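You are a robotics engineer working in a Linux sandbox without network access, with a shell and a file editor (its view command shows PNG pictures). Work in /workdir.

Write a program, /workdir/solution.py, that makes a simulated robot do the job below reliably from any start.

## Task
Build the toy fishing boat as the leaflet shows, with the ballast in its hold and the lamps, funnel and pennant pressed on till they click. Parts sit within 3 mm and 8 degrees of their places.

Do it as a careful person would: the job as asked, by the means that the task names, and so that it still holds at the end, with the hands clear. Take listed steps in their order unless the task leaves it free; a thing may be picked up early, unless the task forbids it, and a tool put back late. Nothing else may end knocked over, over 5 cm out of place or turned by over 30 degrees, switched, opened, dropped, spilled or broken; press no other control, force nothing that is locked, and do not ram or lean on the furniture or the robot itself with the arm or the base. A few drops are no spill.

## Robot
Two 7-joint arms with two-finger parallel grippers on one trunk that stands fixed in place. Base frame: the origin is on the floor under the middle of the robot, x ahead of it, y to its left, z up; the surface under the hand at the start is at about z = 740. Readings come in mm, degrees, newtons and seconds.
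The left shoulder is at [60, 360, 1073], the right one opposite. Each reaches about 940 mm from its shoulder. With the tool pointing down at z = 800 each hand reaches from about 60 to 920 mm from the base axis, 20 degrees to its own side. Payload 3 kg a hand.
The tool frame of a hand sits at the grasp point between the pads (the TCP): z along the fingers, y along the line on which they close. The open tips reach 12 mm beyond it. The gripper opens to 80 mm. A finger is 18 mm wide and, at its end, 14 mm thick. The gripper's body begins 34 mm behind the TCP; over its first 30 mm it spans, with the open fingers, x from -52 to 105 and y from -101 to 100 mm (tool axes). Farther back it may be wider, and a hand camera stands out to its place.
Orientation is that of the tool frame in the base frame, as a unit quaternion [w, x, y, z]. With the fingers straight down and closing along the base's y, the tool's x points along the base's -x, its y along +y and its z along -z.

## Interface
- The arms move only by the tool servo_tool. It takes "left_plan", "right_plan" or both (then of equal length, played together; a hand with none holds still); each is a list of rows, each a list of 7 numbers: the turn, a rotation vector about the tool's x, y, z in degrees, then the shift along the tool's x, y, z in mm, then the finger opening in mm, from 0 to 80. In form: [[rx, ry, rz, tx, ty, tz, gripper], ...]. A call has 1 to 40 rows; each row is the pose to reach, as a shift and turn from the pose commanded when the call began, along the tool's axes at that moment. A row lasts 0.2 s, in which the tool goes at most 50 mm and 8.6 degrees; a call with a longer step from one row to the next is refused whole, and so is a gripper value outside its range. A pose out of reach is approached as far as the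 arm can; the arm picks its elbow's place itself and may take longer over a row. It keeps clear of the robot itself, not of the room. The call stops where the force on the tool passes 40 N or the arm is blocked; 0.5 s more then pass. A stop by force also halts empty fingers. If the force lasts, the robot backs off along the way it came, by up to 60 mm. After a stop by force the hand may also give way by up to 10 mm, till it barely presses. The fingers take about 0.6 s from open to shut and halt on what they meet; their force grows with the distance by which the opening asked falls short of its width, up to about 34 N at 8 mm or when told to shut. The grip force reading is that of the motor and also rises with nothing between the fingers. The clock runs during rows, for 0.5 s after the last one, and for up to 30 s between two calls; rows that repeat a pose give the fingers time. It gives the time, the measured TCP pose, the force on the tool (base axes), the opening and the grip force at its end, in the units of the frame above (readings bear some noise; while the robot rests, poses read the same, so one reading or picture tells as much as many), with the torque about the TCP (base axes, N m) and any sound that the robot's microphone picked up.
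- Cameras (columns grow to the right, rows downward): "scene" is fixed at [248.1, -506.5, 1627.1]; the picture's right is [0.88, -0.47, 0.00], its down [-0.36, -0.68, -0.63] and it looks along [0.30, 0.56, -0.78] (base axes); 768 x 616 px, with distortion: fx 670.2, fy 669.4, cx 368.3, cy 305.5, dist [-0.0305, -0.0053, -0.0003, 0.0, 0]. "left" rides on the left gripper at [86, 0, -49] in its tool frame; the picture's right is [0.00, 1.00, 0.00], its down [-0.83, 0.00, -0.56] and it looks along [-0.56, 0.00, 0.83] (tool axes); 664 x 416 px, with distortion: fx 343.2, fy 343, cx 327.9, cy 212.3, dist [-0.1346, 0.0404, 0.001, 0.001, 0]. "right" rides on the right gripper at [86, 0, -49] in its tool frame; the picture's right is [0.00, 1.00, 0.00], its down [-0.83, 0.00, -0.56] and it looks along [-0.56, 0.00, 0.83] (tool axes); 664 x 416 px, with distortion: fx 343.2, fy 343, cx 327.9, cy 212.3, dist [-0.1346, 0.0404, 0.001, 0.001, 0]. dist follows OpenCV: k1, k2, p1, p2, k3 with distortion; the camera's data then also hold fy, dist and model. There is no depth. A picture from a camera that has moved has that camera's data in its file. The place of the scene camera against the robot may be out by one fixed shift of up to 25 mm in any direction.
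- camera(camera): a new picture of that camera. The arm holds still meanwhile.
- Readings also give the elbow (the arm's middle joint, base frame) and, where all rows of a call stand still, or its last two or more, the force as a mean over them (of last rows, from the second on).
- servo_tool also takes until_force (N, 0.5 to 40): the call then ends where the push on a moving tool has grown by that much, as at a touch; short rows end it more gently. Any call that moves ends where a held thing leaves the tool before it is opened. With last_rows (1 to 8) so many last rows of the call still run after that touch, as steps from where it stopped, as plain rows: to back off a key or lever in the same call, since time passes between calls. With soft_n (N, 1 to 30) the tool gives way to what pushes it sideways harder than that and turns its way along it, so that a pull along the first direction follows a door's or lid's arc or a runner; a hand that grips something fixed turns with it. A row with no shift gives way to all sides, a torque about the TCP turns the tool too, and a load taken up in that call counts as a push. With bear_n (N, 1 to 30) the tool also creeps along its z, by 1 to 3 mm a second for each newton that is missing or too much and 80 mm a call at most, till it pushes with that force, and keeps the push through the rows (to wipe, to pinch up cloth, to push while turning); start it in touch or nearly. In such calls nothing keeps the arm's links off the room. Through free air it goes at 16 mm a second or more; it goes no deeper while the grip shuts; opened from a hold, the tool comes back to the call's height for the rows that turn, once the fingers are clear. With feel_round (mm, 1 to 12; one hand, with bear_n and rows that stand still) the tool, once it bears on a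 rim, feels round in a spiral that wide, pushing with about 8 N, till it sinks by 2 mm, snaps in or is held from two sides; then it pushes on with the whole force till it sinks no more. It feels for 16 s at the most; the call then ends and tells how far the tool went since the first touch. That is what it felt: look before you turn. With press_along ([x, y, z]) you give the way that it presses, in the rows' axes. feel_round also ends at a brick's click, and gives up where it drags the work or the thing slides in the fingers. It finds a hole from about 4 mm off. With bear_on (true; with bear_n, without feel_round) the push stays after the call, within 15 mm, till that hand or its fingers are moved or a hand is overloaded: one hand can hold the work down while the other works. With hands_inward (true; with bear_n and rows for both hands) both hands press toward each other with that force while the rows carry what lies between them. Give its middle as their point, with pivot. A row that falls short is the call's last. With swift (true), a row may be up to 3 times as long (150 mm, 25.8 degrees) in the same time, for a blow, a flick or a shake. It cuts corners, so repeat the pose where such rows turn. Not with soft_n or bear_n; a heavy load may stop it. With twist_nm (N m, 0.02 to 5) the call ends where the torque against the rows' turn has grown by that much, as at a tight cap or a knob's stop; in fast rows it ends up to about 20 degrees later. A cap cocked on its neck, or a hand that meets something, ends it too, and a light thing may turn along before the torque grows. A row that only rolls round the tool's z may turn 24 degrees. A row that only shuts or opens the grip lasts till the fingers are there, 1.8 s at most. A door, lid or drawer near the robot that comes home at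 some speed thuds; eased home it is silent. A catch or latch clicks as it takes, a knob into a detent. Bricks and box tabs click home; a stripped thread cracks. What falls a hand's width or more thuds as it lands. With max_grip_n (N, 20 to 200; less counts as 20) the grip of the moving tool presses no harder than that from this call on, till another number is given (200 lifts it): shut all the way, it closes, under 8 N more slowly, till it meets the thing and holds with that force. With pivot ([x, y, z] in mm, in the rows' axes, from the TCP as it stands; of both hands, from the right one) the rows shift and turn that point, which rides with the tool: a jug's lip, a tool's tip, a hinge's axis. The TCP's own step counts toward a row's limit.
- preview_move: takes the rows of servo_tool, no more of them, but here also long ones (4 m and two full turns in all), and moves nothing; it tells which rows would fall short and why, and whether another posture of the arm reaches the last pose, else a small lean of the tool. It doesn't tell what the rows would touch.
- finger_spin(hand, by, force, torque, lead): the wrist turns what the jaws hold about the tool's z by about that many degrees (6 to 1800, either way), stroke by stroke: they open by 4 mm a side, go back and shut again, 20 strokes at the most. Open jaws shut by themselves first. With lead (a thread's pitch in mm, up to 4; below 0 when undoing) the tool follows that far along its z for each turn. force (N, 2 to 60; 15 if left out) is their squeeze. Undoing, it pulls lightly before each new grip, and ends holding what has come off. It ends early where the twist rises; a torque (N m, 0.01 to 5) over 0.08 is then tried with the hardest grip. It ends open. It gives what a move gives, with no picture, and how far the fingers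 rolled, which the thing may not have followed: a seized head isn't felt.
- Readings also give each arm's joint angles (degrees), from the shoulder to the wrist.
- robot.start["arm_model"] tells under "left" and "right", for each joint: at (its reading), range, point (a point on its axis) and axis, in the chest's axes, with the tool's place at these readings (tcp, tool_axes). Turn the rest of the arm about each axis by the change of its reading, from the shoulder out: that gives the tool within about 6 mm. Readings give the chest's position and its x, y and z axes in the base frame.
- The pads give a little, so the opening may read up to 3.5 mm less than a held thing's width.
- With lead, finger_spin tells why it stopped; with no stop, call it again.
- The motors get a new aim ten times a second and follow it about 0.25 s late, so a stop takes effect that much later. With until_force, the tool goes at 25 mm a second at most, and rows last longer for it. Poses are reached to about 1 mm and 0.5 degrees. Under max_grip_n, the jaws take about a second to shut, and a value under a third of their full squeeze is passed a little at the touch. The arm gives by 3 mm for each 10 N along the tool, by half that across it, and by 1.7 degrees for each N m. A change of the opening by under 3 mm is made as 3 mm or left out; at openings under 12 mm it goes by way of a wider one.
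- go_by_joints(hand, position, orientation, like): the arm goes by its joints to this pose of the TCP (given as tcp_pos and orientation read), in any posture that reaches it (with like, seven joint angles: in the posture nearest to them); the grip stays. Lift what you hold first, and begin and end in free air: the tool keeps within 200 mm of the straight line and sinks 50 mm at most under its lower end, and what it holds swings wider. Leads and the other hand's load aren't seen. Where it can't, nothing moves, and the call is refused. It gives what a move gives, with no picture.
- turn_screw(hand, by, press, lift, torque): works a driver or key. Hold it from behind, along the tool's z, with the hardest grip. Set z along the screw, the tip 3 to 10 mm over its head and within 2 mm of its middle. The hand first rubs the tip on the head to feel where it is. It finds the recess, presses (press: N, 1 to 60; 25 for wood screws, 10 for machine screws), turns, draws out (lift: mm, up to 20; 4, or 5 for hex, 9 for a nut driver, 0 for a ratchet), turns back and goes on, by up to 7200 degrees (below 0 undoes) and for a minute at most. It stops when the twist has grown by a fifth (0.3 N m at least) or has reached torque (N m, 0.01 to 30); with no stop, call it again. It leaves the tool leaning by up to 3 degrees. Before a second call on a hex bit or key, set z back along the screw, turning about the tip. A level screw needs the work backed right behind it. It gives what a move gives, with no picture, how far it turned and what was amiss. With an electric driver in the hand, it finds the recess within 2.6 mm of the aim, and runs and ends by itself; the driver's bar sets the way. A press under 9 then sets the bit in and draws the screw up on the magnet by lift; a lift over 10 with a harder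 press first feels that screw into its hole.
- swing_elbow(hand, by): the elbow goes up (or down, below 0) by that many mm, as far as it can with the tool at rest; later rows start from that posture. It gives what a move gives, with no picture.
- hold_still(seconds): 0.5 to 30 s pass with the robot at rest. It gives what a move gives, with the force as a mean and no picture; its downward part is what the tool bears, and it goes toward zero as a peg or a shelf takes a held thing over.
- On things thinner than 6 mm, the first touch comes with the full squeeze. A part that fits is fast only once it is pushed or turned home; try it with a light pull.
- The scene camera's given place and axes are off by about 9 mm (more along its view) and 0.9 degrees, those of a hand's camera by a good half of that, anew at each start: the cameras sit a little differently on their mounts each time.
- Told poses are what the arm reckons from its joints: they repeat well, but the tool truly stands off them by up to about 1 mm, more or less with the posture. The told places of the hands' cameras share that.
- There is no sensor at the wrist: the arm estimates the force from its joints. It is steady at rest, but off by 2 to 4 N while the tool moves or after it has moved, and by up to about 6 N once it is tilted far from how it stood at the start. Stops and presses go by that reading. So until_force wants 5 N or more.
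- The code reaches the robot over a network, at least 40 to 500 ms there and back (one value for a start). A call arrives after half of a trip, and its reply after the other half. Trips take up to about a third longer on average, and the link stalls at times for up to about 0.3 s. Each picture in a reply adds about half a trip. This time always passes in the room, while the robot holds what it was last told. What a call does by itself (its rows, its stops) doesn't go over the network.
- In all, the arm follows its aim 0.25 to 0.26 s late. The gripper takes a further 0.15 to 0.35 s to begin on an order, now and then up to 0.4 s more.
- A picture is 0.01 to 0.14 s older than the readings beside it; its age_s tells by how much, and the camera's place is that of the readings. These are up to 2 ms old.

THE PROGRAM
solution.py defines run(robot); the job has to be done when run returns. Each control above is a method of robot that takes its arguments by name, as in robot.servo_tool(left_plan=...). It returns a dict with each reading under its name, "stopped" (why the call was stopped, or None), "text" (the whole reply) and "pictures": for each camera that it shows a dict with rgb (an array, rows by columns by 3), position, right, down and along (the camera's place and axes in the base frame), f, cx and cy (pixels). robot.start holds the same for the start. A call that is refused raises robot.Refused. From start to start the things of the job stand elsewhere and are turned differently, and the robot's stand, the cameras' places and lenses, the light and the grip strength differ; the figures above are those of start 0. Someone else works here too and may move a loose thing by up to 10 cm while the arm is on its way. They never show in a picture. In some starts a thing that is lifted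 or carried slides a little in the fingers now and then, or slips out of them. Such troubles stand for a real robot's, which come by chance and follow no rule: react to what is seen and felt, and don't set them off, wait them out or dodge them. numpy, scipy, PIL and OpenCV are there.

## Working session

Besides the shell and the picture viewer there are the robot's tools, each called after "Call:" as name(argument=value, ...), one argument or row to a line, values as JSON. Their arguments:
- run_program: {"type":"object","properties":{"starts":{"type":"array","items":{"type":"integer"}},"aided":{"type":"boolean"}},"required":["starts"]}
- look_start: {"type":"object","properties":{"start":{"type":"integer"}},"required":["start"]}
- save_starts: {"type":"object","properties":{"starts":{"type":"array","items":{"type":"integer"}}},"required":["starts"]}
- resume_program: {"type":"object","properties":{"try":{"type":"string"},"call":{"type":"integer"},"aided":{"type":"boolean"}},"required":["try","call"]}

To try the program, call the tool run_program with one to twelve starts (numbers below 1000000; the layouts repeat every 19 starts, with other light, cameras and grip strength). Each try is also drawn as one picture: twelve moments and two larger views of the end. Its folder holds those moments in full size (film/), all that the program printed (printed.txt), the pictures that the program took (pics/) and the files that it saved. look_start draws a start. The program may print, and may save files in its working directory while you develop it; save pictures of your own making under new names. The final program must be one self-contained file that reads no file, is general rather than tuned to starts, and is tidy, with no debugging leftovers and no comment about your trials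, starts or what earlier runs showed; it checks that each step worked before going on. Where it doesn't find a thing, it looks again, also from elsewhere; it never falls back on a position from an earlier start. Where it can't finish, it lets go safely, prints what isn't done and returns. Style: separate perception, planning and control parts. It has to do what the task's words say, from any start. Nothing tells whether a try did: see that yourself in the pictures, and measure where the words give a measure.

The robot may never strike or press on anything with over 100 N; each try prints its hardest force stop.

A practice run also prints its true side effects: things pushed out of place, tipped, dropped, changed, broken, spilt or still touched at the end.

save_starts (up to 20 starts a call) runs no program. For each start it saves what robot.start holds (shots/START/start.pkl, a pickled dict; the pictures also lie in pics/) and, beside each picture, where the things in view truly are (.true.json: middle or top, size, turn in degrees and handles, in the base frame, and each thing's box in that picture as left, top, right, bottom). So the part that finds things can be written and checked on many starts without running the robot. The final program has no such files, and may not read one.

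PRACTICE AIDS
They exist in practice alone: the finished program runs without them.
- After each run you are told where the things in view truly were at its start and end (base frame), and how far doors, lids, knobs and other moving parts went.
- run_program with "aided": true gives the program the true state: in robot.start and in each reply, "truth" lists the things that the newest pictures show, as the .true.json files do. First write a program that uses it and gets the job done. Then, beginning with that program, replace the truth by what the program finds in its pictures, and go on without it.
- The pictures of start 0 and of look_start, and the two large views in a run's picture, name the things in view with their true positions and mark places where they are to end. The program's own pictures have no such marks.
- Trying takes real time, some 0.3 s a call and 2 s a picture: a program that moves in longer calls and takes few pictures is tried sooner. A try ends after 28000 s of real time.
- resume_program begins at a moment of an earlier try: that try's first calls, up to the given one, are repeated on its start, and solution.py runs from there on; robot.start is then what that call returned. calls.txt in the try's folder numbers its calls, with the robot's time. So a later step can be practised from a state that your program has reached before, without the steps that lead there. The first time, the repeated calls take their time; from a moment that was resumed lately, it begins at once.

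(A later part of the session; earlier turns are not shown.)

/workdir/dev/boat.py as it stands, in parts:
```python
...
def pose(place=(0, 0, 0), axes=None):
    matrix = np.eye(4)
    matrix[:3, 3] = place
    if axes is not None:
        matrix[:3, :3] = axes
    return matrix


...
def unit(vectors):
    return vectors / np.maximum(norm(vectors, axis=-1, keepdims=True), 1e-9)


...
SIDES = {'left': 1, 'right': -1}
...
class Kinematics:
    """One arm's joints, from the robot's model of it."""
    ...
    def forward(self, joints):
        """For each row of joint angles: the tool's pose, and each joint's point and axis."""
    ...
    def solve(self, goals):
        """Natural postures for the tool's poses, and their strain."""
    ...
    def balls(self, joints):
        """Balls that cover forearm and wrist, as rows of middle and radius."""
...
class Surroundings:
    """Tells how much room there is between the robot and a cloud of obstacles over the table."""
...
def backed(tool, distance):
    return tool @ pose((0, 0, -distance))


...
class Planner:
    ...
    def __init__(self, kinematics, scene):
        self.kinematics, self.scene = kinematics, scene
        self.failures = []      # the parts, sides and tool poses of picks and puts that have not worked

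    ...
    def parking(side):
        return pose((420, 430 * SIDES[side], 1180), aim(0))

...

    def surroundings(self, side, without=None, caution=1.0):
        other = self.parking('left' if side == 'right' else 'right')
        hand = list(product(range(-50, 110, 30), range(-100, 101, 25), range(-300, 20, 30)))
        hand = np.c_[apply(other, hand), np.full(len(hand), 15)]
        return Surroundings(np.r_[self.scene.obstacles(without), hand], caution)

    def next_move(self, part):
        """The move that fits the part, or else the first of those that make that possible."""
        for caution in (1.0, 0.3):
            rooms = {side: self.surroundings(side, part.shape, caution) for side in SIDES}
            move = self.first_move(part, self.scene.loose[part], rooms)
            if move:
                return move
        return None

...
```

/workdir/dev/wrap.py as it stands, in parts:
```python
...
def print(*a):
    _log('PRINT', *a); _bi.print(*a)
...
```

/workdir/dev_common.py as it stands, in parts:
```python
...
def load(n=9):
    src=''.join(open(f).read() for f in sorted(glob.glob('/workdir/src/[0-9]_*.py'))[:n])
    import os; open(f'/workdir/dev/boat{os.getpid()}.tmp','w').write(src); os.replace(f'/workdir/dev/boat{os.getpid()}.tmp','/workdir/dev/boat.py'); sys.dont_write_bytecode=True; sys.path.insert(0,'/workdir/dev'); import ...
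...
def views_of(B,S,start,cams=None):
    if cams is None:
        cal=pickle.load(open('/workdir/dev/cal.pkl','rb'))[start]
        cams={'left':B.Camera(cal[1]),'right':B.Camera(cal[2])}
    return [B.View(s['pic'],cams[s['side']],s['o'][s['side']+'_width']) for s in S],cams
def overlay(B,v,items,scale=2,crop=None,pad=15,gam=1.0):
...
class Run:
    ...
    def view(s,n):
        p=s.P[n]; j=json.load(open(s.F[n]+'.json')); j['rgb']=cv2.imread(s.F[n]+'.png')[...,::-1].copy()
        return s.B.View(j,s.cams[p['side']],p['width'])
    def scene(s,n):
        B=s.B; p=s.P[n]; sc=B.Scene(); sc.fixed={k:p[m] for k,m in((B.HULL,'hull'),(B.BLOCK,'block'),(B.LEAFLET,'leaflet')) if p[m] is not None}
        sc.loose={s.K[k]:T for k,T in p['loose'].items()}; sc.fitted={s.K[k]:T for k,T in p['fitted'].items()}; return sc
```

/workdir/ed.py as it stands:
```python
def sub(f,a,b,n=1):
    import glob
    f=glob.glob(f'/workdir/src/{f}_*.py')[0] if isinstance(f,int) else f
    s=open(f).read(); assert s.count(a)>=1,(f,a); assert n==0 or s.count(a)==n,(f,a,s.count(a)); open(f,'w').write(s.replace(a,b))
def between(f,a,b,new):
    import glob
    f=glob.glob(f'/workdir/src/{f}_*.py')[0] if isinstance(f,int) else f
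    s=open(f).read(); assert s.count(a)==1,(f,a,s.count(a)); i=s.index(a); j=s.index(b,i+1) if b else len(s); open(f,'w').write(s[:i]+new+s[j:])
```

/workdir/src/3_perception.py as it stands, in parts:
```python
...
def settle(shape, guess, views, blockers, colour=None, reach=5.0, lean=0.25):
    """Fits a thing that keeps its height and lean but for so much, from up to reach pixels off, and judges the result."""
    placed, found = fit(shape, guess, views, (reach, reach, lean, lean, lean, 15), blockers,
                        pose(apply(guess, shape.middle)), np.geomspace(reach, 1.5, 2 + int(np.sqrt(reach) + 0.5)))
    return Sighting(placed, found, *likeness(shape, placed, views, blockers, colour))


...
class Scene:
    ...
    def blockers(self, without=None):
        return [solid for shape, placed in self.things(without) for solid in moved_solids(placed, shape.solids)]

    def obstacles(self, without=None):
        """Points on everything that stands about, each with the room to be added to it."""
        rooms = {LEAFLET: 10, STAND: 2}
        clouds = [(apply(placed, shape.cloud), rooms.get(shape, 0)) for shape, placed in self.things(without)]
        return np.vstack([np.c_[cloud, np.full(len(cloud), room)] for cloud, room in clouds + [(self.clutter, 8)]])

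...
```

```bash
cd /workdir && cat lg.sh; W=210 ./lg.sh 030_start8 322 336; echo; W=210 ./lg.sh 030_start8 412 426; echo; W=210 ./lg.sh 030_start9 366 392
```

```text
#!/bin/bash
# lg.sh RUN [from] [to] [pattern to drop]
f=$(ls -d /workdir/runs/$1*/log.txt | head -1)
awk -v a=${2:-0} -v b=${3:-99999} '$1>=a && $1<=b' $f | grep -v -E "${4:-look [lr]|settle}" | sed -e 's/the force on the tool changed.*/FORCE/' -e 's/ ([0-9.]*s)$//' -e 's/  */ /g' | cut -c1-${W:-170}
 322 824.6 servo l 3 [609.7, -5.9, 884.6] F [-1.5, 1.5, 1.0] w 49.6 q [ 15 34 21 101 -16 48 -46] el 268
 323 824.6 find_in_hand roof e0.90 GERR [-1.36 -0.6 -0.52] tilt 0/0 yaw 90.0/0 change [0.04 0.07 0. ] [ 0. -0.48 0.34] ERR [-1.29 -0.52 -0.52] tilt 0/0 yaw 90.0/-0
 323 824.6 track_boat True [609.09 0.5 797.05] -89.88 
 324 830.1 servo l 21 7.0 [610.5, -5.8, 860.9] F [-2.3, 3.3, 7.0] w 49.6 q [ 16 36 20 101 -17 46 -46] el 266
 324 830.1 insert roof True [ 0.41 0.03 -0.77]
 325 832.0 servo l 2 [610.4, -5.8, 861.0] F [-0.4, 1.1, -0.1] w 64.7 q [ 16 36 20 101 -17 46 -46] el 265
 326 834.0 servo l 7 [610.0, -6.5, 912.3] F [-0.2, 1.1, 0.8] w 64.7 q [ 15 32 22 101 -15 51 -47] el 272
 327 834.0 confirm roof True e0.93 off [ 0.27 -0.02 -0.75 -0.82 0.39 -0.18] ERR [-0.9 -0.5 0.55] tilt 0/0 yaw 90.0/0
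 327 834.0 next_move == roof lamp NONE
 327 834.0 PRINT roof lamp: there is no way to take it
 327 834.0 route left to [750.1 184.3 954.5] y-0 t-5 rows 16 top 955 room 18 
 328 840.4 servo l 17 [750.9, 184.8, 955.2] F [0.1, -1.0, -0.3] w 79.5 q [12 33 3 90 -4 53 17] el 304
 329 840.4 route left to [834.8 277.9 964.1] y-70 t0 rows 12 top 964 room 18 
 330 843.9 servo l 13 [835.6, 278.1, 964.8] F [-0.3, 1.5, -0.7] w 79.5 q [ -1 53 13 55 -10 74 -60] el 347
 331 843.9 route left to [792.6 120.2 964.1] y40 t0 rows 17 top 965 room 18 
 332 848.4 servo l 18 [793.7, 120.7, 963.6] F [-0.8, 1.0, -0.4] w 79.5 q [20 49 -3 60 2 71 57] el 264
 333 848.4 note_loose roof lamp True e0.72 c0.83 [743.8 56.2 747. ] up -0.0
 333 848.4 find_fallen roof lamp True [743.8 56.2 747. ] up [ 1. -0. -0.] ERR [-1.01 1.07 0. ] tilt 91/90 yaw 94.0/87
 333 848.4 route left to [715.9 63.9 856.8] y-175 t15 rows 39 top 1180 room 18 
 333 848.4 route left to [624.9 350.5 775.4] y-85 t15 rows 18 top 795 room 11 
 333 848.4 route left to [715.9 63.9 856.8] y-175 t15 rows 39 top 1180 room 18 
 333 848.4 route left to [624.9 350.4 775.4] y-40 t15 rows 26 top 795 room 11 
 333 848.4 route left to [573.8 290.1 829.2] y-130 t46 rows 38 top 1180 room 18 
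 333 848.4 route left to [632.2 354.7 778. ] y-150 t-32 rows 15 top 778 room 11 
 333 848.4 route left to [625. 350.5 860.5] y-180 t0 rows 37 top 1180 room 18 
 333 848.4 route left to [609.1 -5.5 902.5] y-30 t-0 rows 27 top 903 room 11 
 333 848.4 next_move == roof lamp left cost 8.8 w20 [743. 66.2 755.4] y-175 t15 > [624.9 350.4 755.4] y-40 t15 final False
 333 848.4 route left to [715.9 63.9 856.8] y-175 t15 rows 37 top 963 room 18 
 334 869.8 servo l 24 [737.8, 79.4, 963.8] F [0.9, 1.4, 0.2] w 34.2 q [ 6 36 22 88 -23 50 -80] el 303
 335 873.2 servo l 14 [716.5, 64.4, 856.4] F [-0.1, 0.6, 0.4] w 34.2 q [ 4 43 24 95 -40 37 -124] el 307
 336 873.2 recognise roof lamp True [743.29 56.19 747. ] ERR [-1.44 1.06 -0. ] tilt 91/90 yaw 94.0/85

 412 1046.3 servo r 2 [610.9, -123.1, 877.8] F [-1.6, 0.5, 0.7] w 37.8 q [ 21 24 2 117 -2 38 -36] el -284
 413 1048.4 servo r 7 [609.5, -123.7, 928.6] F [-1.8, 0.2, 0.9] w 37.8 q [ 21 18 2 117 -2 44 -36] el -293
 414 1048.4 confirm lookout tub True e0.88 off [-0.43 0.04 -0.74 -1.11 0.25 -0.44] ERR [ 0.11 -0.34 1.04] tilt 0/0 yaw -129.0/-90
 414 1048.4 route left to [ 333.4 -298.7 829.2] y-172 t46 rows 45 top 1153 room 18 ELBOW
 414 1048.4 route left to [ 397.6 -108.3 776.8] y120 t-33 rows 26 top 812 room 11 
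 414 1048.4 route left to [392.3 -99.2 858.5] y172 t-0 rows 38 top 1180 room 18 
 414 1048.4 route left to [ 609.7 -123.5 926.5] y-120 t0 rows 21 top 927 room 11 
 414 1048.4 next_move == pennant left cost 14.4 w15 [ 408.1 -287.6 756.3] y-172 t46 > [ 397.6 -108.3 756.8] y120 t-33 final False
 414 1048.4 route right to [ 420. -430. 1180.] y-0 t0 rows 22 top 1180 room 18 
 415 1058.0 servo r 23 [419.4, -431.2, 1180.8] F [-0.3, 0.1, -1.0] w 37.8 q [ 1 -35 -10 136 -6 80 -6] el -375
 415 1058.0 route left to [ 333.4 -298.7 829.2] y-172 t46 rows 44 top 1153 room 18 
 416 1065.0 servo l 24 [377.1, 55.3, 962.6] F [0.2, 0.4, 0.5] w 28.3 q [ 22 -14 26 154 -31 28 -15] el 327
 417 1068.8 servo l 21 [336.9, -298.0, 955.3] F [0.3, 0.1, -1.3] w 28.3 q [ 51 42 34 87 -72 76 -60] el 127 left hand out of reach, approached as far as the arm can: row 16 (row 16: the arm would meet the other 
 418 1069.7 swing l 0 [337.4, -297.7, 955.7] F [0.1, -0.4, -1.5] w 28.3 q [ 51 42 34 87 -72 76 -60] el 127 left hand out of reach, approached as far as the arm can: row 1
 418 1069.7 route left to [ 420. 430. 1180.] y-0 t0 rows 40 top 1180 room 18 
 419 1076.1 servo l 24 [401.1, 247.9, 955.1] F [0.0, 0.2, -1.8] w 28.3 q [ 17 -27 2 168 -9 29 -16] el 376
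 420 1080.1 servo l 17 [422.2, 429.8, 1180.4] F [-0.1, 0.6, -0.3] w 28.3 q [ -1 -35 -7 136 -4 79 -7] el 368
 420 1080.1 route left to [ 333.4 -298.7 829.2] y-172 t46 rows 45 top 1153 room 18 ELBOW
 421 1087.3 servo l 23 [384.3, 109.6, 964.8] F [0.7, -0.2, -0.4] w 28.3 q [ 22 -19 19 160 -20 26 -17] el 346
 422 1088.2 swing l 0 [384.4, 109.8, 964.8] F [1.0, 0.0, -0.8] w 28.3 q [ 22 -20 19 160 -20 26 -17] el 348 left hand out of reach, approached as far as the arm can: row 1
 422 1088.2 route left to [ 333.4 -298.7 829.2] y-172 t46 rows 23 top 965 room 18 
 423 1092.7 servo l 24 [334.1, -295.3, 962.8] F [0.9, -0.1, 1.0] w 28.3 q [ 51 41 35 88 -72 77 -60] el 130 left hand out of reach, approached as far as the arm can: row 18 (row 18: the arm would meet the other 
 423 1092.7 PRINT pennant: the left arm fell short
 424 1093.7 swing l 0 [334.1, -295.2, 962.8] F [-0.4, -1.5, 0.8] w 28.3 q [ 51 40 35 88 -72 76 -60] el 132 left hand out of reach, approached as far as the arm can: row 1
 424 1093.7 route left to [ 420. 430. 1180.] y-0 t0 rows 39 top 1180 room 18 
 425 1100.1 servo l 24 [401.5, 265.7, 961.3] F [0.1, 1.5, 0.2] w 28.3 q [ 14 -28 2 168 -6 31 -17] el 376
 426 1103.9 servo l 16 [422.3, 429.9, 1178.2] F [-0.1, 1.4, -1.6] w 28.3 q [ -3 -35 -6 136 -3 79 -8] el 362
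 426 1103.9 route right to [ 424.2 -285.9 985.2] y-0 t25 rows 12 top 1181 room 18 

 366 947.7 servo r 22 [762.3, -253.9, 946.5] F [-0.4, -0.3, -0.5] w 26.4 q [ 6 36 4 86 -3 59 -18] el -329
 367 947.7 recognise mast True [ 759.99 -254.52 747.3 ] ERR [-1.18 -0.57 -0.7 ] tilt 0/0 yaw -89.0/-2
 368 949.5 servo r 4 [760.8, -254.6, 875.5] F [-0.5, -0.1, 0.8] w 26.4 q [ 6 41 4 88 -3 52 -18] el -328
 369 949.5 recognise mast True [ 761.16 -253.84 746.57] ERR [-0.61 -0.18 -1.43] tilt 0/1 yaw -89.0/-3
 370 953.3 servo r 14 7.0 [761.3, -254.0, 839.8] F [-0.2, 0.2, -0.4] w 26.4 q [ 6 44 3 88 -3 47 -17] el -327
 371 954.7 servo r 2 [761.2, -253.9, 840.1] F [0.0, 0.0, 0.0] w 11.1 q [ 6 44 3 88 -3 47 -16] el -326
 372 956.8 servo r 7 [761.9, -253.9, 873.9] F [-1.1, -0.4, -0.7] w 5.2 q [ 6 41 3 88 -3 50 -17] el -327
 373 958.2 servo r 2 [761.9, -253.9, 873.9] F [-1.2, -0.4, -0.7] w 15.2 q [ 6 41 3 88 -3 50 -17] el -327
 374 960.1 servo r 6 [762.1, -254.3, 913.9] F [-0.4, -1.4, -0.2] w 15.2 q [ 6 37 3 88 -3 54 -17] el -329
 374 960.1 PRINT mast: it has slipped out of the fingers
 374 960.1 route right to [ 764. -257.6 985.2] y-60 t25 rows 20 top 985 room 18 
 375 965.1 servo r 21 [765.3, -257.9, 984.9] F [0.0, -0.4, 0.1] w 79.6 q [ 4 43 -2 67 24 83 56] el -345
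 376 965.1 route right to [ 727.7 -160.1 964.1] y-70 t0 rows 7 top 985 room 18 
 377 967.6 servo r 8 [728.7, -159.6, 964.2] F [-1.7, 0.4, -0.9] w 79.6 q [24 32 -9 89 6 59 83] el -275
 378 967.6 route right to [ 727.7 -347.5 964.1] y70 t0 rows 22 top 964 room 18 
 379 973.2 servo r 23 [728.2, -347.8, 965.1] F [-1.2, 0.8, 0.9] w 79.6 q [ -7 27 9 97 -5 56 -66] el -373
 380 973.2 confirm mast False e0.13 off [-0.58 -0.39 -0.03 -0.34 -0.15 -0.05] ERR [-99.69 131.25 21.07] tilt 0/0 yaw -94.0/-90
 380 973.2 note_loose mast True e0.80 c0.87 [ 760.16 -254.63 747.94] up 1.0
 380 973.2 find_fallen mast True [ 760.16 -254.63 747.94] up [ 0. -0. 1.] ERR [-0.86 0.38 -0.06] tilt 0/0 yaw -94.0/3
 380 973.2 route right to [ 760.1 -254.6 945.9] y-27 t0 rows 21 top 1180 room 18 
 380 973.2 route right to [ 661.3 -123.8 912.1] y-30 t0 rows 8 top 912 room 11 
 380 973.2 next_move == mast right cost 0.0 w12 [ 760.1 -254.6 840.9] y-27 t0 > [ 661.3 -123.8 862.1] y-30 t0 final True
 380 973.2 route right to [ 760.1 -254.6 945.9] y-27 t0 rows 15 top 965 room 18 
 381 978.9 servo r 16 [761.0, -254.5, 946.7] F [-1.3, 0.3, -0.3] w 25.7 q [12 35 -4 86 3 59 34] el -313
 382 978.9 note_loose mast True e0.55 c0.77 [ 754.87 -239.76 746. ] up 0.0
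 382 978.9 recognise mast True [ 754.87 -239.76 746. ] ERR [ 42.76 -21.24 -63. ] tilt 0/90 yaw -94.0/137
 382 978.9 next_move == mast NONE
 382 978.9 PRINT mast: there is no way to take it
 382 978.9 route right to [ 757. -243.5 985.2] y-60 t25 rows 11 top 985 room 18 
 383 985.3 servo r 12 [758.6, -243.5, 985.8] F [0.0, -0.6, -0.6] w 80.0 q [ 5 41 -2 70 23 81 57] el -339
 384 985.3 route right to [ 720.8 -146.1 964.1] y-70 t0 rows 6 top 985 room 18 
 385 987.6 servo r 7 [722.5, -145.6, 965.1] F [-0.6, 0.8, -0.2] w 80.0 q [25 32 -9 89 6 60 85] el -271
 386 987.6 route right to [ 720.8 -333.4 964.1] y70 t0 rows 22 top 965 room 18 
 387 993.2 servo r 23 [720.9, -332.8, 964.2] F [-0.8, 0.4, 1.2] w 80.0 q [ -6 26 9 99 -5 55 -64] el -368
 388 993.2 confirm mast False e0.17 off [-0.91 -0.5 0. -0.35 -0.27 0.06] ERR [-99.69 131.25 21.07] tilt 0/0 yaw -94.0/-90
 388 993.2 note_loose mast True e0.86 c0.86 [ 760.08 -254.82 747.9 ] up 1.0
 388 993.2 find_fallen mast True [ 760.08 -254.82 747.9 ] up [-0. 0. 1.] ERR [-0.91 0.17 -0.1 ] tilt 0/0 yaw -94.0/4
 388 993.2 route right to [ 760.1 -254.8 945.9] y-56 t0 rows 21 top 1180 room 18 
 388 993.2 route right to [ 661.3 -123.8 912.1] y-30 t-0 rows 9 top 912 room 11 
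 388 993.2 next_move == mast right cost 0.0 w12 [ 760.1 -254.8 840.9] y-56 t0 > [ 661.3 -123.8 862.1] y-30 t-0 final True
 388 993.2 route right to [ 760.1 -254.8 945.9] y-56 t0 rows 19 top 964 room 18 
 389 999.7 servo r 20 [760.7, -254.3, 945.6] F [-0.5, 0.2, 1.0] w 26.4 q [16 36 -9 86 6 58 61] el -305
 390 999.7 recognise mast True [ 759.57 -254.92 747.93] ERR [-1.23 0.25 -0.07] tilt 0/0 yaw -94.0/0
 391 1002.1 servo r 4 [760.4, -253.9, 876.0] F [-1.7, -0.6, 0.2] w 26.4 q [16 41 -9 87 7 52 64] el -299
 392 1002.1 recognise mast True [ 761.08 -256.68 747.64] ERR [-0.51 -0.46 -0.38] tilt 0/1 yaw -94.0/-9
 392 1002.1 route right to [ 760.5 -254.6 945.6] y126 t0 rows 26 top 1180 room 18 
 392 1002.1 route right to [ 661.3 -123.8 912.1] y45 t-1 rows 17 top 912 room 11 
 392 1002.1 next_move == mast right cost 0.0 w12 [ 760.2 -254.8 840.6] y126 t0 > [ 661.3 -123.8 862.1] y45 t-1 final True
 392 1002.1 route right to [ 760.5 -254.6 945.6] y126 t0 rows 30 top 946 room -2 
```

```bash
cd /workdir && W=210 ./lg.sh 030_start10 424 434; echo;  W=210 ./lg.sh 030_start10 443 454; echo; W=210 ./lg.sh 030_start10 30 64; cat dev_common.py | tail -40; cat t24.py
```

```text
 424 1004.9 confirm lookout tub True e0.96 off [ 0.12 0.2 -0.21 0.31 -0.4 0.17] ERR [0.56 0.61 0.83] tilt 0/1 yaw 78.0/-90
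 424 1004.9 route left to [ 262.5 -263.5 829.3] y-175 t46 rows 56 top 1300 room 18 
 424 1004.9 route left to [ 397.5 -107.8 776.8] y120 t-33 rows 31 top 857 room 11 
 424 1004.9 route left to [392.3 -98.7 858.5] y172 t-0 rows 38 top 1180 room 18 
 424 1004.9 route left to [ 612.4 -120.7 926.3] y-120 t-1 rows 21 top 926 room 11 
 424 1004.9 next_move == pennant left cost 13.5 w15 [ 337.7 -256.9 756.3] y-175 t46 > [ 397.5 -107.8 756.8] y120 t-33 final False
 424 1004.9 route right to [ 420. -430. 1180.] y-0 t0 rows 22 top 1180 room 18 
 425 1013.9 servo r 23 [420.5, -431.3, 1181.3] F [-1.4, 0.9, -0.9] w 37.4 q [ 11 -37 -17 135 -10 81 -1] el -408
 425 1013.9 route left to [ 262.5 -263.5 829.3] y-175 t46 rows 44 top 1180 room 18 
 426 1019.5 servo l 24 [301.7, -91.1, 1180.6] F [0.4, 0.0, -3.1] w 28.6 q [ 41 -17 28 124 -28 63 -51] el 344
 427 1022.8 servo l 21 [262.1, -263.9, 1034.1] F [1.1, 0.8, -3.0] w 28.6 q [ 52 25 36 100 -64 76 -62] el 176 left hand out of reach, approached as far as the arm can: row 14 (row 14: the arm would meet the othe
 427 1022.8 route left to [ 420. 430. 1180.] y-0 t0 rows 37 top 1180 room 18 
 428 1028.3 servo l 24 [354.8, 147.7, 1181.2] F [-0.5, 0.5, -0.8] w 28.6 q [ 31 -45 8 147 -7 64 -31] el 435
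 429 1031.7 servo l 14 [418.8, 429.5, 1181.4] F [0.1, 0.6, -1.1] w 28.6 q [ 2 -36 -10 136 -6 80 -5] el 379
 429 1031.7 route left to [ 262.5 -263.5 829.3] y-175 t46 rows 57 top 1301 room 18 
 430 1038.2 servo l 24 [262.3, 30.2, 1301.5] F [-0.9, 1.2, -0.1] w 28.6 q [ 44 -29 10 113 5 96 -61] el 405
 431 1043.6 servo l 24 [247.0, -214.3, 1079.3] F [-0.9, -0.3, -1.0] w 28.6 q [ 60 11 26 110 -54 72 -66] el 227
 432 1044.6 servo l 10 [250.7, -223.8, 1031.6] F [1.5, 0.9, -1.7] w 28.6 q [ 60 16 26 110 -58 70 -61] el 205 left hand out of reach, approached as far as the arm can: row 2 (row 2: the arm would meet the other 
 432 1044.6 PRINT pennant: the left arm fell short
 432 1044.6 route left to [ 420. 430. 1180.] y-0 t0 rows 37 top 1180 room 18 
 433 1050.2 servo l 24 [350.3, 164.0, 1181.4] F [0.8, 0.4, -1.6] w 28.6 q [ 42 -48 -1 148 -15 67 -26] el 480
 434 1053.5 servo l 14 [420.1, 428.9, 1181.5] F [-0.3, 1.4, -1.2] w 28.6 q [ 14 -38 -19 136 -12 80 1] el 419

 443 1100.0 swing r 0 [383.8, -350.9, 963.9] F [-1.2, 1.4, -1.0] w 80.1 q [ 18 -32 -19 166 -14 46 -98] el -419 right hand out of reach, approached as far as the arm can: row 1
 443 1100.0 route right to [ 420. -430. 1180.] y-0 t0 rows 24 top 1180 room 18 
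 444 1105.5 servo r 24 [418.7, -430.4, 1180.9] F [-1.0, 1.5, -0.2] w 80.1 q [-11 -36 0 136 0 79 -11] el -339
 445 1106.3 servo r 1 [418.5, -430.3, 1181.0] F [-1.0, 1.7, -0.5] w 80.1 q [-10 -36 0 136 0 79 -11] el -339
 445 1106.3 route left to [ 261.8 -267.7 829.2] y-173 t46 rows 56 top 1300 room 18 
 446 1112.6 servo l 24 [261.6, 12.7, 1300.1] F [-1.2, -0.6, -0.9] w 28.6 q [ 36 -27 17 111 8 96 -66] el 384
 447 1118.0 servo l 24 [249.4, -222.3, 1064.3] F [2.0, 0.4, -2.0] w 28.6 q [ 54 15 33 108 -57 74 -63] el 214 left hand out of reach, approached as far as the arm can: row 24 (row 24: the arm would meet the othe
 448 1118.8 servo l 9 [249.7, -222.1, 1064.4] F [2.0, 0.7, -1.9] w 28.6 q [ 54 15 33 108 -57 74 -63] el 214 left hand out of reach, approached as far as the arm can: row 1 (row 1: the arm would meet the other a
 448 1118.8 route left to [ 420. 430. 1180.] y-0 t0 rows 36 top 1180 room 18 
 449 1124.3 servo l 24 [355.8, 185.1, 1181.1] F [-0.8, 1.0, -1.9] w 28.6 q [ 32 -49 3 148 -10 67 -28] el 453
 450 1127.5 servo l 13 [420.0, 429.6, 1180.7] F [0.2, -1.0, -0.5] w 28.6 q [ 7 -36 -14 136 -8 80 -3] el 394
 450 1127.5 route left to [ 261.8 -267.7 829.2] y-173 t46 rows 44 top 1180 room 18 
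 451 1133.0 servo l 24 [300.4, -93.7, 1179.0] F [1.0, 1.9, -2.0] w 28.6 q [ 44 -15 26 123 -30 65 -49] el 341
 452 1136.0 servo l 21 [259.9, -268.1, 1066.7] F [-0.9, 1.5, -1.9] w 28.6 q [ 55 24 34 96 -61 79 -64] el 177 left hand out of reach, approached as far as the arm can: row 12 (row 12: the arm would meet the othe
 452 1136.0 PRINT pennant: the left arm fell short
 452 1136.0 route left to [ 420. 430. 1180.] y-0 t0 rows 36 top 1180 room 18 
 453 1141.6 servo l 24 [363.0, 167.7, 1180.4] F [-1.1, -0.2, -1.2] w 28.6 q [ 31 -45 5 147 -8 66 -27] el 439
 454 1144.8 servo l 13 [424.5, 428.5, 1180.9] F [-1.5, 0.9, -0.7] w 28.6 q [ 6 -35 -13 135 -7 80 -4] el 389
 454 1144.8 route right to [ 353. -257.6 985.2] y-0 t25 rows 14 top 1180 room 18 

 30 70.6 servo l 23 [615.5, 49.5, 955.3] F [-2.4, 0.3, -1.0] w 80.1 q [-12 31 47 105 -26 56 -44] el 344
 32 72.2 swing l 0 [615.5, 49.2, 954.8] F [-1.1, -0.4, -1.0] w 80.1 q [ 10 24 21 106 -10 52 -54] el 296 left hand out of reach, approached as far as the arm can: row 1
 32 72.2 route left to [584.1 -9.9 961.3] y-170 t30 rows 17 top 961 room 18 
 33 76.4 servo l 18 [584.8, -9.7, 961.7] F [0.3, 1.0, -2.3] w 80.1 q [ 17 19 21 117 -54 36 -92] el 280
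 34 76.4 calibrate None [611.08 0.47 796.8 ] -89.91 [array([ 4.09, 4.05, 9.18, 0.62, -0.16, -0.36]), array([ 2.38, -1.72, -1.06, 0.25, 0.25, -0.43])]
 34 76.4 note_loose deck house True e0.82 c0.95 [564.02 381.16 739.84] up 1.0
 34 76.4 note_loose hatch cover True e0.75 c0.95 [ 605.72 -378.47 739.93] up 1.0
 34 76.4 note_loose net drum True e0.73 c0.85 [558.71 266.05 740.1 ] up 1.0
 34 76.4 note_loose wheelhouse True e0.76 c0.94 [762.52 230.79 739.89] up 1.0
 34 76.4 note_loose roof True e0.85 c0.99 [360.62 97.63 739.84] up 1.0
 34 76.4 note_loose ballast True e0.90 c0.96 [ 711.41 -347.33 739.98] up 1.0
 34 76.4 note_loose mast True e0.88 c0.84 [ 728.5 -246.11 747.96] up 1.0
 34 76.4 note_loose funnel True e0.75 c0.55 [780.51 274.27 751.9 ] up -0.0
 34 76.4 note_loose lifebuoy False e0.34 c0.65 [786.67 17.43 740. ] up 1.0
 34 76.4 note_loose lookout tub True e0.86 c0.82 [ 493.98 -209.86 739.82] up 1.0
 34 76.4 note_loose pennant True e0.61 c0.83 [ 349.53 -255.89 749.31] up -0.2
 34 76.4 note_loose starboard lamp True e0.68 c0.80 [740.11 -64.84 747. ] up 0.0
 34 76.4 note_loose port lamp True e0.64 c0.76 [682.95 236.2 746.98] up -0.0
 34 76.4 note_loose roof lamp True e0.61 c0.74 [721.47 -36.04 747.01] up -0.0
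 34 76.4 route right to [ 711.5 -347.3 858.5] y84 t-0 rows 23 top 1180 room 18 
 34 76.4 route right to [ 555. -279.5 773.5] y174 t0 rows 19 top 809 room 11 
 34 76.4 route right to [ 552.6 -301.2 866.3] y84 t-12 rows 25 top 1180 room 18 
 34 76.4 route right to [611.1 -66.6 842.3] y90 t-12 rows 11 top 842 room 11 
 34 76.4 next_move == ballast right cost 12.2 w50 [ 711.4 -347.3 753.5] y84 t-0 > [ 555. -279.5 753.5] y174 t0 final False
 34 76.4 route left to [ 420. 430. 1180.] y-0 t0 rows 37 top 1180 room 18 
 35 111.9 servo l 24 [494.2, 232.5, 1180.4] F [-0.9, 0.0, -1.5] w 80.1 q [ 2 -28 14 133 1 62 -61] el 342
 36 115.3 servo l 14 [420.3, 429.9, 1180.1] F [-1.9, 0.5, 1.1] w 80.1 q [-19 -35 6 136 4 79 -14] el 313
 36 115.3 route right to [ 711.5 -347.3 858.5] y84 t-0 rows 23 top 1180 room 18 
 37 120.8 servo r 24 [709.2, -348.5, 858.2] F [-1.6, 1.1, 0.0] w 64.0 q [-12 34 14 104 -11 43 -75] el -390
 38 120.8 recognise ballast True [ 710.72 -348.56 739.96] ERR [ 0.73 -0.55 -0.04] tilt 0/0 yaw -6.0/-6
 39 122.4 servo r 4 [708.8, -349.8, 788.0] F [-1.7, 0.5, 0.2] w 64.0 q [-10 42 12 103 -13 37 -74] el -393
 40 122.4 recognise ballast True [ 710.73 -348.66 739.79] ERR [ 0.75 -0.64 -0.21] tilt 0/0 yaw -6.0/-6
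 41 125.8 servo r 13 7.0 [708.9, -350.1, 753.5] F [-0.9, 0.6, -0.1] w 64.0 q [-10 46 11 101 -14 34 -74] el -392
 42 127.7 servo r 2 [709.0, -350.0, 753.6] F [-1.3, 0.8, 0.3] w 49.4 q [-10 46 11 101 -14 34 -74] el -392
 43 129.3 servo r 5 [709.4, -350.6, 772.9] F [-2.7, 1.2, -1.0] w 49.4 q [-10 44 12 102 -14 36 -74] el -393
 43 129.3 route right to [ 555.8 -279.6 773.4] y174 t0 rows 19 top 808 room 11 
 44 134.2 servo r 20 [554.0, -279.6, 773.7] F [-1.7, -0.2, -1.9] w 49.4 q [ -22 30 27 133 -35 23 -139] el -410
 45 137.5 servo r 14 5 [555.3, -280.1, 753.6] F [-1.0, 0.3, 0.9] w 49.4 q [ -20 33 24 132 -38 21 -137] el -409 stopped in row 12 (right hand): FORCE
 46 139.0 servo r 2 [555.3, -280.1, 753.6] F [-1.0, 0.3, 0.7] w 64.5 q [ -20 33 24 132 -38 21 -137] el -409
 47 141.0 servo r 7 [554.6, -279.9, 808.2] F [-2.0, 0.0, 0.4] w 64.5 q [ -26 25 32 135 -31 26 -142] el -408
 47 141.0 route right to [ 553.1 -301.2 866.3] y84 t-12 rows 25 top 1180 room 18 
 47 141.0 route right to [611.1 -66.6 842.3] y90 t-12 rows 11 top 842 room 11 
 47 141.0 next_move == ballast right cost 5.9 w5.8 [ 555.6 -279.5 763.6] y84 t-12 > [611.2 -66.5 792.3] y90 t-12 final True
 47 141.0 route right to [ 420. -430. 1180.] y-0 t0 rows 38 top 1180 room 18 
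 48 147.5 servo r 24 [493.7, -347.0, 1180.0] F [-1.5, 0.4, -0.7] w 64.5 q [ -49 -32 41 126 21 80 -114] el -237
 49 151.1 servo r 15 [418.0, -431.6, 1180.1] F [-1.0, 1.5, 0.6] w 64.5 q [-71 -52 41 134 31 90 -43] el -143
 50 153.7 go_by r 0 [419.9, -429.9, 1179.8] F [-0.9, 0.6, 0.3] w 64.5 q [ -7 -35 -3 136 -2 79 -9] el -350
 50 153.7 route right to [ 553.1 -301.2 866.3] y84 t-12 rows 25 top 1179 room 18 
 51 159.2 servo r 24 [551.2, -301.4, 895.0] F [-2.3, 1.0, 0.0] w 19.5 q [ 15 8 -10 139 25 34 -99] el -342
 52 160.3 servo r 2 [549.8, -301.3, 866.9] F [-2.2, 1.7, -0.5] w 19.5 q [ 15 12 -9 139 28 30 -102] el -336
 53 160.3 recognise ballast True [ 555.42 -279.5 739.99] ERR [ 1.42 -0.5 -0.01] tilt 0/0 yaw 84.0/83
 54 161.9 servo r 4 [553.5, -287.0, 797.3] F [-2.5, 1.2, -0.2] w 19.5 q [ 13 23 -4 136 37 22 -108] el -320
 55 161.9 note_loose ballast False e0.27 c0.54 [ 475.53 -264.12 740.01] up 1.0
 55 161.9 recognise ballast False [ 555.43 -279.49 739.97] ERR [ 86.43 -20.49 -0.03] tilt 0/0 yaw 84.0/83
 55 161.9 PRINT ballast: it is not where it was
 55 161.9 route right to [ 559.8 -279.5 985.2] y-0 t25 rows 24 top 985 room 18 
 56 168.0 servo r 24 [560.6, -279.2, 985.3] F [-1.9, -0.2, -0.8] w 80.1 q [ 18 13 -11 112 5 80 5] el -326
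 57 168.8 servo r 1 [560.3, -279.4, 985.3] F [-1.8, 0.2, -0.7] w 80.1 q [ 18 13 -11 112 5 80 5] el -326
 58 168.8 route right to [ 521.3 -185.8 964.1] y-70 t0 rows 15 top 985 room 18 
 59 172.8 servo r 16 [521.5, -186.2, 965.1] F [-1.7, 0.3, 0.1] w 80.1 q [ 27 -1 -6 136 0 44 91] el -333
 60 172.8 route right to [ 521.3 -373.2 964.1] y70 t0 rows 22 top 964 room 18 
 61 178.2 servo r 23 [521.0, -373.8, 965.3] F [-1.1, 0.8, 0.5] w 80.1 q [ 27 -7 -29 143 -5 43 -68] el -379
 62 178.2 confirm ballast False e0.15 off [ 0.56 -1.22 -0.26 0.3 0.09 0.12] ERR [142.21 192.48 28.74] tilt 0/0 yaw 84.0/-90
 62 178.2 note_loose ballast True e0.88 c0.76 [ 470.09 -258.49 739.87] up 1.0
 62 178.2 find_fallen ballast True [ 470.09 -258.49 739.87] up [0. 0. 1.] ERR [ 1.09 0.51 -0.13] tilt 0/0 yaw 84.0/84
 62 178.2 route right to [ 474.3 -216. 863.4] y84 t24 rows 27 top 1180 room 18 
 62 178.2 route right to [611.1 -66.6 846.4] y-90 t24 rows 41 top 871 room 11 
 62 178.2 next_move == ballast right cost 6.5 w5.8 [ 470.1 -258.5 767.5] y84 t24 > [611.2 -66.5 796.4] y-90 t24 final True
 62 178.2 route right to [ 474.3 -216. 863.4] y84 t24 rows 10 top 965 room 18 
 63 183.0 servo r 11 [472.7, -216.8, 863.6] F [-0.3, 1.3, 2.1] w 19.8 q [ 36 10 -10 140 -26 47 -39] el -294
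 64 183.0 recognise ballast True [ 469.83 -258.76 739.84] ERR [ 0.83 0.24 -0.16] tilt 0/0 yaw 84.0/83
    src=''.join(open(f).read() for f in sorted(glob.glob('/workdir/src/[0-9]_*.py'))[:n])
    import os; open(f'/workdir/dev/boat{os.getpid()}.tmp','w').write(src); os.replace(f'/workdir/dev/boat{os.getpid()}.tmp','/workdir/dev/boat.py'); sys.dont_write_bytecode=True; sys.path.insert(0,'/workdir/dev'); import boat; return boat
NAMES={'ballast':'ballast weight','lifebuoy':'toy lifebuoy','funnel':'ship funnel','roof':'wheelhouse roof'}
def true_pose(B,part,t):
    c=np.array(t['centre']); 
    if t['tilt']<45: T=B.pose(c,B.rot('z',t['yaw']))
    elif part.name=='pennant':
        R=part.rests[1][:3,:3]; R=B.rot('z',t['yaw']-B.heading(R[:,0]))@R; T=B.pose(c,R)
    else:
        R=part.rests[1][:3,:3]; R=B.rot('z',t['yaw']-B.heading(R[:,2]))@R; T=B.pose(c,R)
    return T@B.pose(-part.shape.middle)

def views_of(B,S,start,cams=None):
    if cams is None:
        cal=pickle.load(open('/workdir/dev/cal.pkl','rb'))[start]
        cams={'left':B.Camera(cal[1]),'right':B.Camera(cal[2])}
    return [B.View(s['pic'],cams[s['side']],s['o'][s['side']+'_width']) for s in S],cams
def overlay(B,v,items,scale=2,crop=None,pad=15,gam=1.0):
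    U=[]
    for shape,T in items:
        e,_=shape.visible_edges(B.apply(np.linalg.inv(T),v.eye)); uv,ok=v.pixels(B.apply(T,e[:,:3]),[]); U.append(uv[ok])
    uv=np.concatenate(U)
    if crop is None and len(uv): crop=(int(max(0,uv[:,0].min()-pad)),int(max(0,uv[:,1].min()-pad)),int(min(664,uv[:,0].max()+pad)),int(min(416,uv[:,1].max()+pad)))
    if crop is None or crop=='all': crop=(0,0,664,416)
    im=(255*(v.rgb[crop[1]:crop[3],crop[0]:crop[2],::-1]/255)**gam).astype(np.uint8)
    im=cv2.resize(im,None,fx=scale,fy=scale,interpolation=cv2.INTER_CUBIC if scale>1 else cv2.INTER_AREA)
    for p in (uv-crop[:2]+.5)*scale-.5: cv2.circle(im,(int(p[0]*16),int(p[1]*16)),12,(255,0,255),-1,cv2.LINE_AA,4)
    return im

class Run:
    def __init__(s,B,name):
        s.B=B; s.dir=glob.glob(f'/workdir/runs/{name}*')[0]; s.P={p['call']:p for p in pickle.load(open(s.dir+'/pics.pkl','rb'))}; s.K={p.name:p for p in B.kit()}
        s.cams={}; F=[f[:-4] for f in sorted(glob.glob(s.dir+'/pics/*.png'),key=lambda f:int(f.split('/')[-1].split('_')[0])) if '/000_' not in f]; s.F=dict(zip(s.P,F[-len(s.P):]))
        for p in s.P.values(): s.cams[p['side']]=B.Camera(p['error'],p['cast'])
    def view(s,n):
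        p=s.P[n]; j=json.load(open(s.F[n]+'.json')); j['rgb']=cv2.imread(s.F[n]+'.png')[...,::-1].copy()
        return s.B.View(j,s.cams[p['side']],p['width'])
    def scene(s,n):
        B=s.B; p=s.P[n]; sc=B.Scene(); sc.fixed={k:p[m] for k,m in((B.HULL,'hull'),(B.BLOCK,'block'),(B.LEAFLET,'leaflet')) if p[m] is not None}
        sc.loose={s.K[k]:T for k,T in p['loose'].items()}; sc.fitted={s.K[k]:T for k,T in p['fitted'].items()}; return sc
# replay next_move at a picture of a run
from dev_common import *
B=load(); R=Run(B,sys.argv[1]); c=max(k for k in R.P if k<=int(sys.argv[2])); sc=R.scene(c); st=int(sys.argv[1].split('start')[1])%19
s0=pickle.load(open(f'shots/{st}/start.pkl','rb')); chest=B.pose(s0['chest position'],np.array(s0['chest axes']).T)
pl=B.Planner({s:B.Kinematics(s0['arm_model'][s],chest) for s in B.SIDES},sc); p=R.K[sys.argv[3]]
def yt(T): return f"{T[:3,3].round()} y{B.heading(-T[:3,0]):.0f} t{np.degrees(np.arcsin(T[2,0])):.0f}"
f=pl.route
def route(side,a,q,b,*x,**k):
    t=time.time(); r=f(side,a,q,b,*x,**k); print(' ',yt(b),r and (len(r.path),round(r.room),r.within_limits,r.elbow_up,pl.kinematics[side].follow(r.path,q)[:,5].min().round()),f'{time.time()-t:.1f}s'); return r
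pl.route=route; m=pl.next_move(p); print(m.side,m.cost,yt(m.pick),yt(m.put))
```

```bash
cd /workdir && grep -h "roof lamp" runs/030_start8*/log.txt | head -8 | cut -c1-200; sed -i 's/^        sc.loose={s.K/        sc.fixed[B.STAND]=p["hull"]\n        sc.loose={s.K/' dev_common.py; cat > t30.py <<'E'
from dev_common import *
B=load()
s0=pickle.load(open('shots/8/start.pkl','rb')); chest=B.pose(s0['chest position'],np.array(s0['chest axes']).T)
K={s:B.Kinematics(s0['arm_model'][s],chest) for s in B.SIDES}
np.set_printoptions(suppress=True,precision=0,linewidth=200)
for ql,qr in (([51,42,34,87,-72,76,-60],[1,-35,-10,136,-6,80,-6]),([52,25,36,100,-64,76,-62],[11,-37,-17,135,-10,81,-1]),([60,16,26,110,-58,70,-61],[11,-37,-17,135,-10,81,-1]),([54,15,33,108,-57,74,-63],[-10,-36,0,136,0,79,-11]),([55,24,34,96,-61,79,-64],[-10,-36,0,136,0,79,-11])):
    t,p,a=K['right'].forward(np.array([qr],float)); bl=K['left'].balls(np.array([ql],float)); br=K['right'].balls(np.array([qr],float))
    tl,pl,_=K['left'].forward(np.array([ql],float))
    print('right sh',p[0,1],'el',p[0,3],'wr',p[0,5],'| left el',pl[0,3],'wr',pl[0,5],'tcp',tl[0,:3,3])
    d=np.linalg.norm(bl[:,None,:3]-br[None,:,:3],axis=2)-bl[:,None,3]-br[None,:,3]; print('  balls gap',d.min(),np.unravel_index(d.argmin(),d.shape))
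    up=np.linspace(p[0,1],p[0,3],8); d=np.linalg.norm(bl[:,None,:3]-up,axis=2)-bl[:,None,3]; print('  upper',d.min(),np.unravel_index(d.argmin(),d.shape))
E
python3 t30.py; grep -h -o "row [0-9]*: the arm would.*" runs/0[23]*/log.txt | sed 's/row [0-9]*//' | sort | uniq -c
```

```text
  34   75.3 note_loose roof lamp True e0.68 c0.66 [868.92 184.25 747.  ] up 0.0 (0.0s)
 327  834.0 next_move == roof lamp NONE (2.2s)
 327  834.0 PRINT roof lamp: there is no way to take it
 333  848.4 note_loose roof lamp True e0.72 c0.83 [743.8  56.2 747. ] up -0.0 (0.0s)
 333  848.4 find_fallen roof lamp True [743.8  56.2 747. ] up [ 1. -0. -0.] ERR [-1.01  1.07  0.  ] tilt 91/90 yaw 94.0/87 (15.6s)
 333  848.4 next_move == roof lamp left cost 8.8 w20 [743.   66.2 755.4] y-175 t15 > [624.9 350.4 755.4] y-40 t15 final False (4.8s)
 336  873.2 recognise roof lamp True [743.29  56.19 747.  ] ERR [-1.44  1.06 -0.  ] tilt 91/90 yaw 94.0/85 (0.3s)
 338  875.2 recognise roof lamp True [743.34  56.08 746.98] ERR [-1.44  0.94 -0.02] tilt 91/90 yaw 94.0/78 (0.4s)
right sh [  60. -360. 1073.] el [ -54. -376. 1379.] wr [ 335. -426. 1384.] | left el [ 189.  127. 1262.] wr [ 215. -241. 1128.] tcp [ 342. -297.  952.]
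  balls gap 146.51764481665776 (np.int64(15), np.int64(4))
  upper 71.03022137580207 (np.int64(15), np.int64(0))
right sh [  60. -360. 1073.] el [ -60. -408. 1373.] wr [ 332. -430. 1393.] | left el [ 141.  177. 1331.] wr [ 140. -196. 1210.] tcp [ 269. -262. 1038.]
  balls gap 100.46289242897245 (np.int64(15), np.int64(3))
  upper 73.57767387161266 (np.int64(15), np.int64(2))
right sh [  60. -360. 1073.] el [ -60. -408. 1373.] wr [ 332. -430. 1393.] | left el [ 108.  205. 1357.] wr [ 121. -159. 1208.] tcp [ 246. -225. 1034.]
  balls gap 126.03715650035917 (np.int64(15), np.int64(2))
  upper 97.81429640904437 (np.int64(15), np.int64(2))
right sh [  60. -360. 1073.] el [ -57. -339. 1377.] wr [ 329. -407. 1392.] | left el [ 111.  214. 1361.] wr [ 119. -159. 1237.] tcp [ 247. -224. 1064.]
  balls gap 65.27106921102495 (np.int64(15), np.int64(2))
  upper 74.488788287781 (np.int64(15), np.int64(4))
right sh [  60. -360. 1073.] el [ -57. -339. 1377.] wr [ 329. -407. 1392.] | left el [ 132.  177. 1334.] wr [ 132. -204. 1241.] tcp [ 264. -269. 1070.]
  balls gap 38.782209709903555 (np.int64(15), np.int64(2))
  upper 52.300460297845206 (np.int64(15), np.int64(4))
      2 : the arm would meet the other arm; s
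      5 : the arm would meet the other arm; sh
      3 : the arm would meet the other arm; sho
      2 : the arm would meet the other arm; shor
```

```bash
cd /workdir && python3 - <<'E'
from ed import *
between(4,"    def surroundings(self, side, without=None, caution=1.0):","    def next_move",'''    def parked_arm(self, side):
        """Points around this arm as it stands when it is parked."""
        kinematics = self.kinematics[side]
        tools, points, _ = kinematics.forward(kinematics.solve(self.parking(side)[None])[0])
        bends = [*points[0, 1:6:2], backed(tools[0], 70)[:3, 3]]
        spine = np.vstack([np.linspace(a, b, 8) for a, b in zip(bends, bends[1:])])
        around = unit(np.array([way for way in product((-1, 0, 1), repeat=3) if any(way)], float))
        return (spine[:, None] + 112 * around).reshape(-1, 3)

    def surroundings(self, side, without=None, caution=1.0):
        other = self.parked['left' if side == 'right' else 'right']
        return Surroundings(np.r_[self.scene.obstacles(without), np.c_[other, np.zeros(len(other))]], caution)

''')
sub(4,"        self.failures = []      # the parts","        self.parked = {side: self.parked_arm(side) for side in SIDES}\n        self.failures = []      # the parts")
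E
python3 t24.py 030_start8 414 pennant; python3 t24.py 030_start10 424 pennant
cat > t31.py <<'E'
from dev_common import *
B=load(); R=Run(B,'030_start8'); ks=sorted(R.P); V=[R.view(k) for k in ks if k<=34]; sc=R.scene(ks[len(V)]); p=R.K['roof lamp']
ims=[]
for T in (sc.loose[p], R.scene(336).loose[p]):
    near=B.views_of(T[:3,3],V,sc.blockers(p.shape)); s=B.settle(p.shape,T,near,sc.blockers(p.shape),'white'); print(T[:3,3],len(near),s.edges,s.colours,s.area,s.weight)
    row=[cv2.resize(overlay(B,v,[(p.shape,T)],6,pad=25),(330,330)) for v in near]; row+= [row[0]*0]*(3-len(row)); ims.append(np.hstack(row))
cv2.imwrite('v/a.png',np.vstack(ims)); print(sc.fixed[B.LEAFLET][:3,3])
E
python3 t31.py
```

```text
  [ 358. -295.  848.] y8 t-29 (35, 15, np.True_, np.False_, np.float64(42.0)) 1.5s
  [384. -87. 777.] y30 t50 (23, 11, np.True_, np.True_, np.float64(37.0)) 0.3s
  [375. -92. 858.] y-98 t0 (29, 18, np.True_, np.True_, np.float64(34.0)) 0.1s
  [ 610. -123.  927.] y-120 t0 (15, 11, np.True_, np.True_, np.float64(27.0)) 0.2s
left 16.364418564830764 [ 408. -288.  756.] y8 t-29 [384. -87. 757.] y30 t50
  [ 396. -252.  847.] y5 t30 (18, 18, np.True_, np.True_, np.float64(57.0)) 0.0s
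  [ 460. -335.  776.] y5 t30 (6, 11, np.True_, np.True_, np.float64(44.0)) 0.0s
  [ 403. -340.  848.] y5 t-29 (38, 18, np.True_, np.True_, np.float64(18.0)) 0.7s
  [ 384. -261.  777.] y30 t50 (27, 11, np.True_, np.True_, np.float64(43.0)) 0.3s
  [ 375. -266.  858.] y-83 t-0 (37, 18, np.True_, np.True_, np.float64(53.0)) 0.3s
  [ 612. -121.  926.] y-105 t-1 (16, 11, np.True_, np.True_, np.float64(42.0)) 0.1s
  [ 396. -252.  847.] y5 t30 (18, 18, np.True_, np.True_, np.float64(57.0)) 0.0s
  [ 447. -332.  776.] y50 t30 (11, 11, np.True_, np.True_, np.float64(42.0)) 0.0s
  [ 395. -394.  829.] y-130 t46 (39, 18, np.True_, np.True_, np.float64(18.0)) 0.9s
  [ 468. -353.  777.] y120 t-33 (45, 11, np.True_, np.True_, np.float64(33.0)) 0.2s
  [ 484. -341.  858.] y7 t12 (15, 18, np.True_, np.True_, np.float64(41.0)) 0.0s
  [ 612. -121.  928.] y75 t13 (23, 11, np.True_, np.True_, np.float64(26.0)) 0.1s
right 16.759843029244198 [ 344. -256.  756.] y5 t30 [ 447. -332.  756.] y50 t30
[868.92 184.25 747.  ] 0 0.0 0.0 0.0 0.0Traceback (most recent call last):
  File "/workdir/t31.py", line 6, in <module>
    row=[cv2.resize(overlay(B,v,[(p.shape,T)],6,pad=25),(330,330)) for v in near]; row+= [row[0]*0]*(3-len(row)); ims.append(np.hstack(row))
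                                                                                          ~~~^^^
IndexError: list index out of range
```

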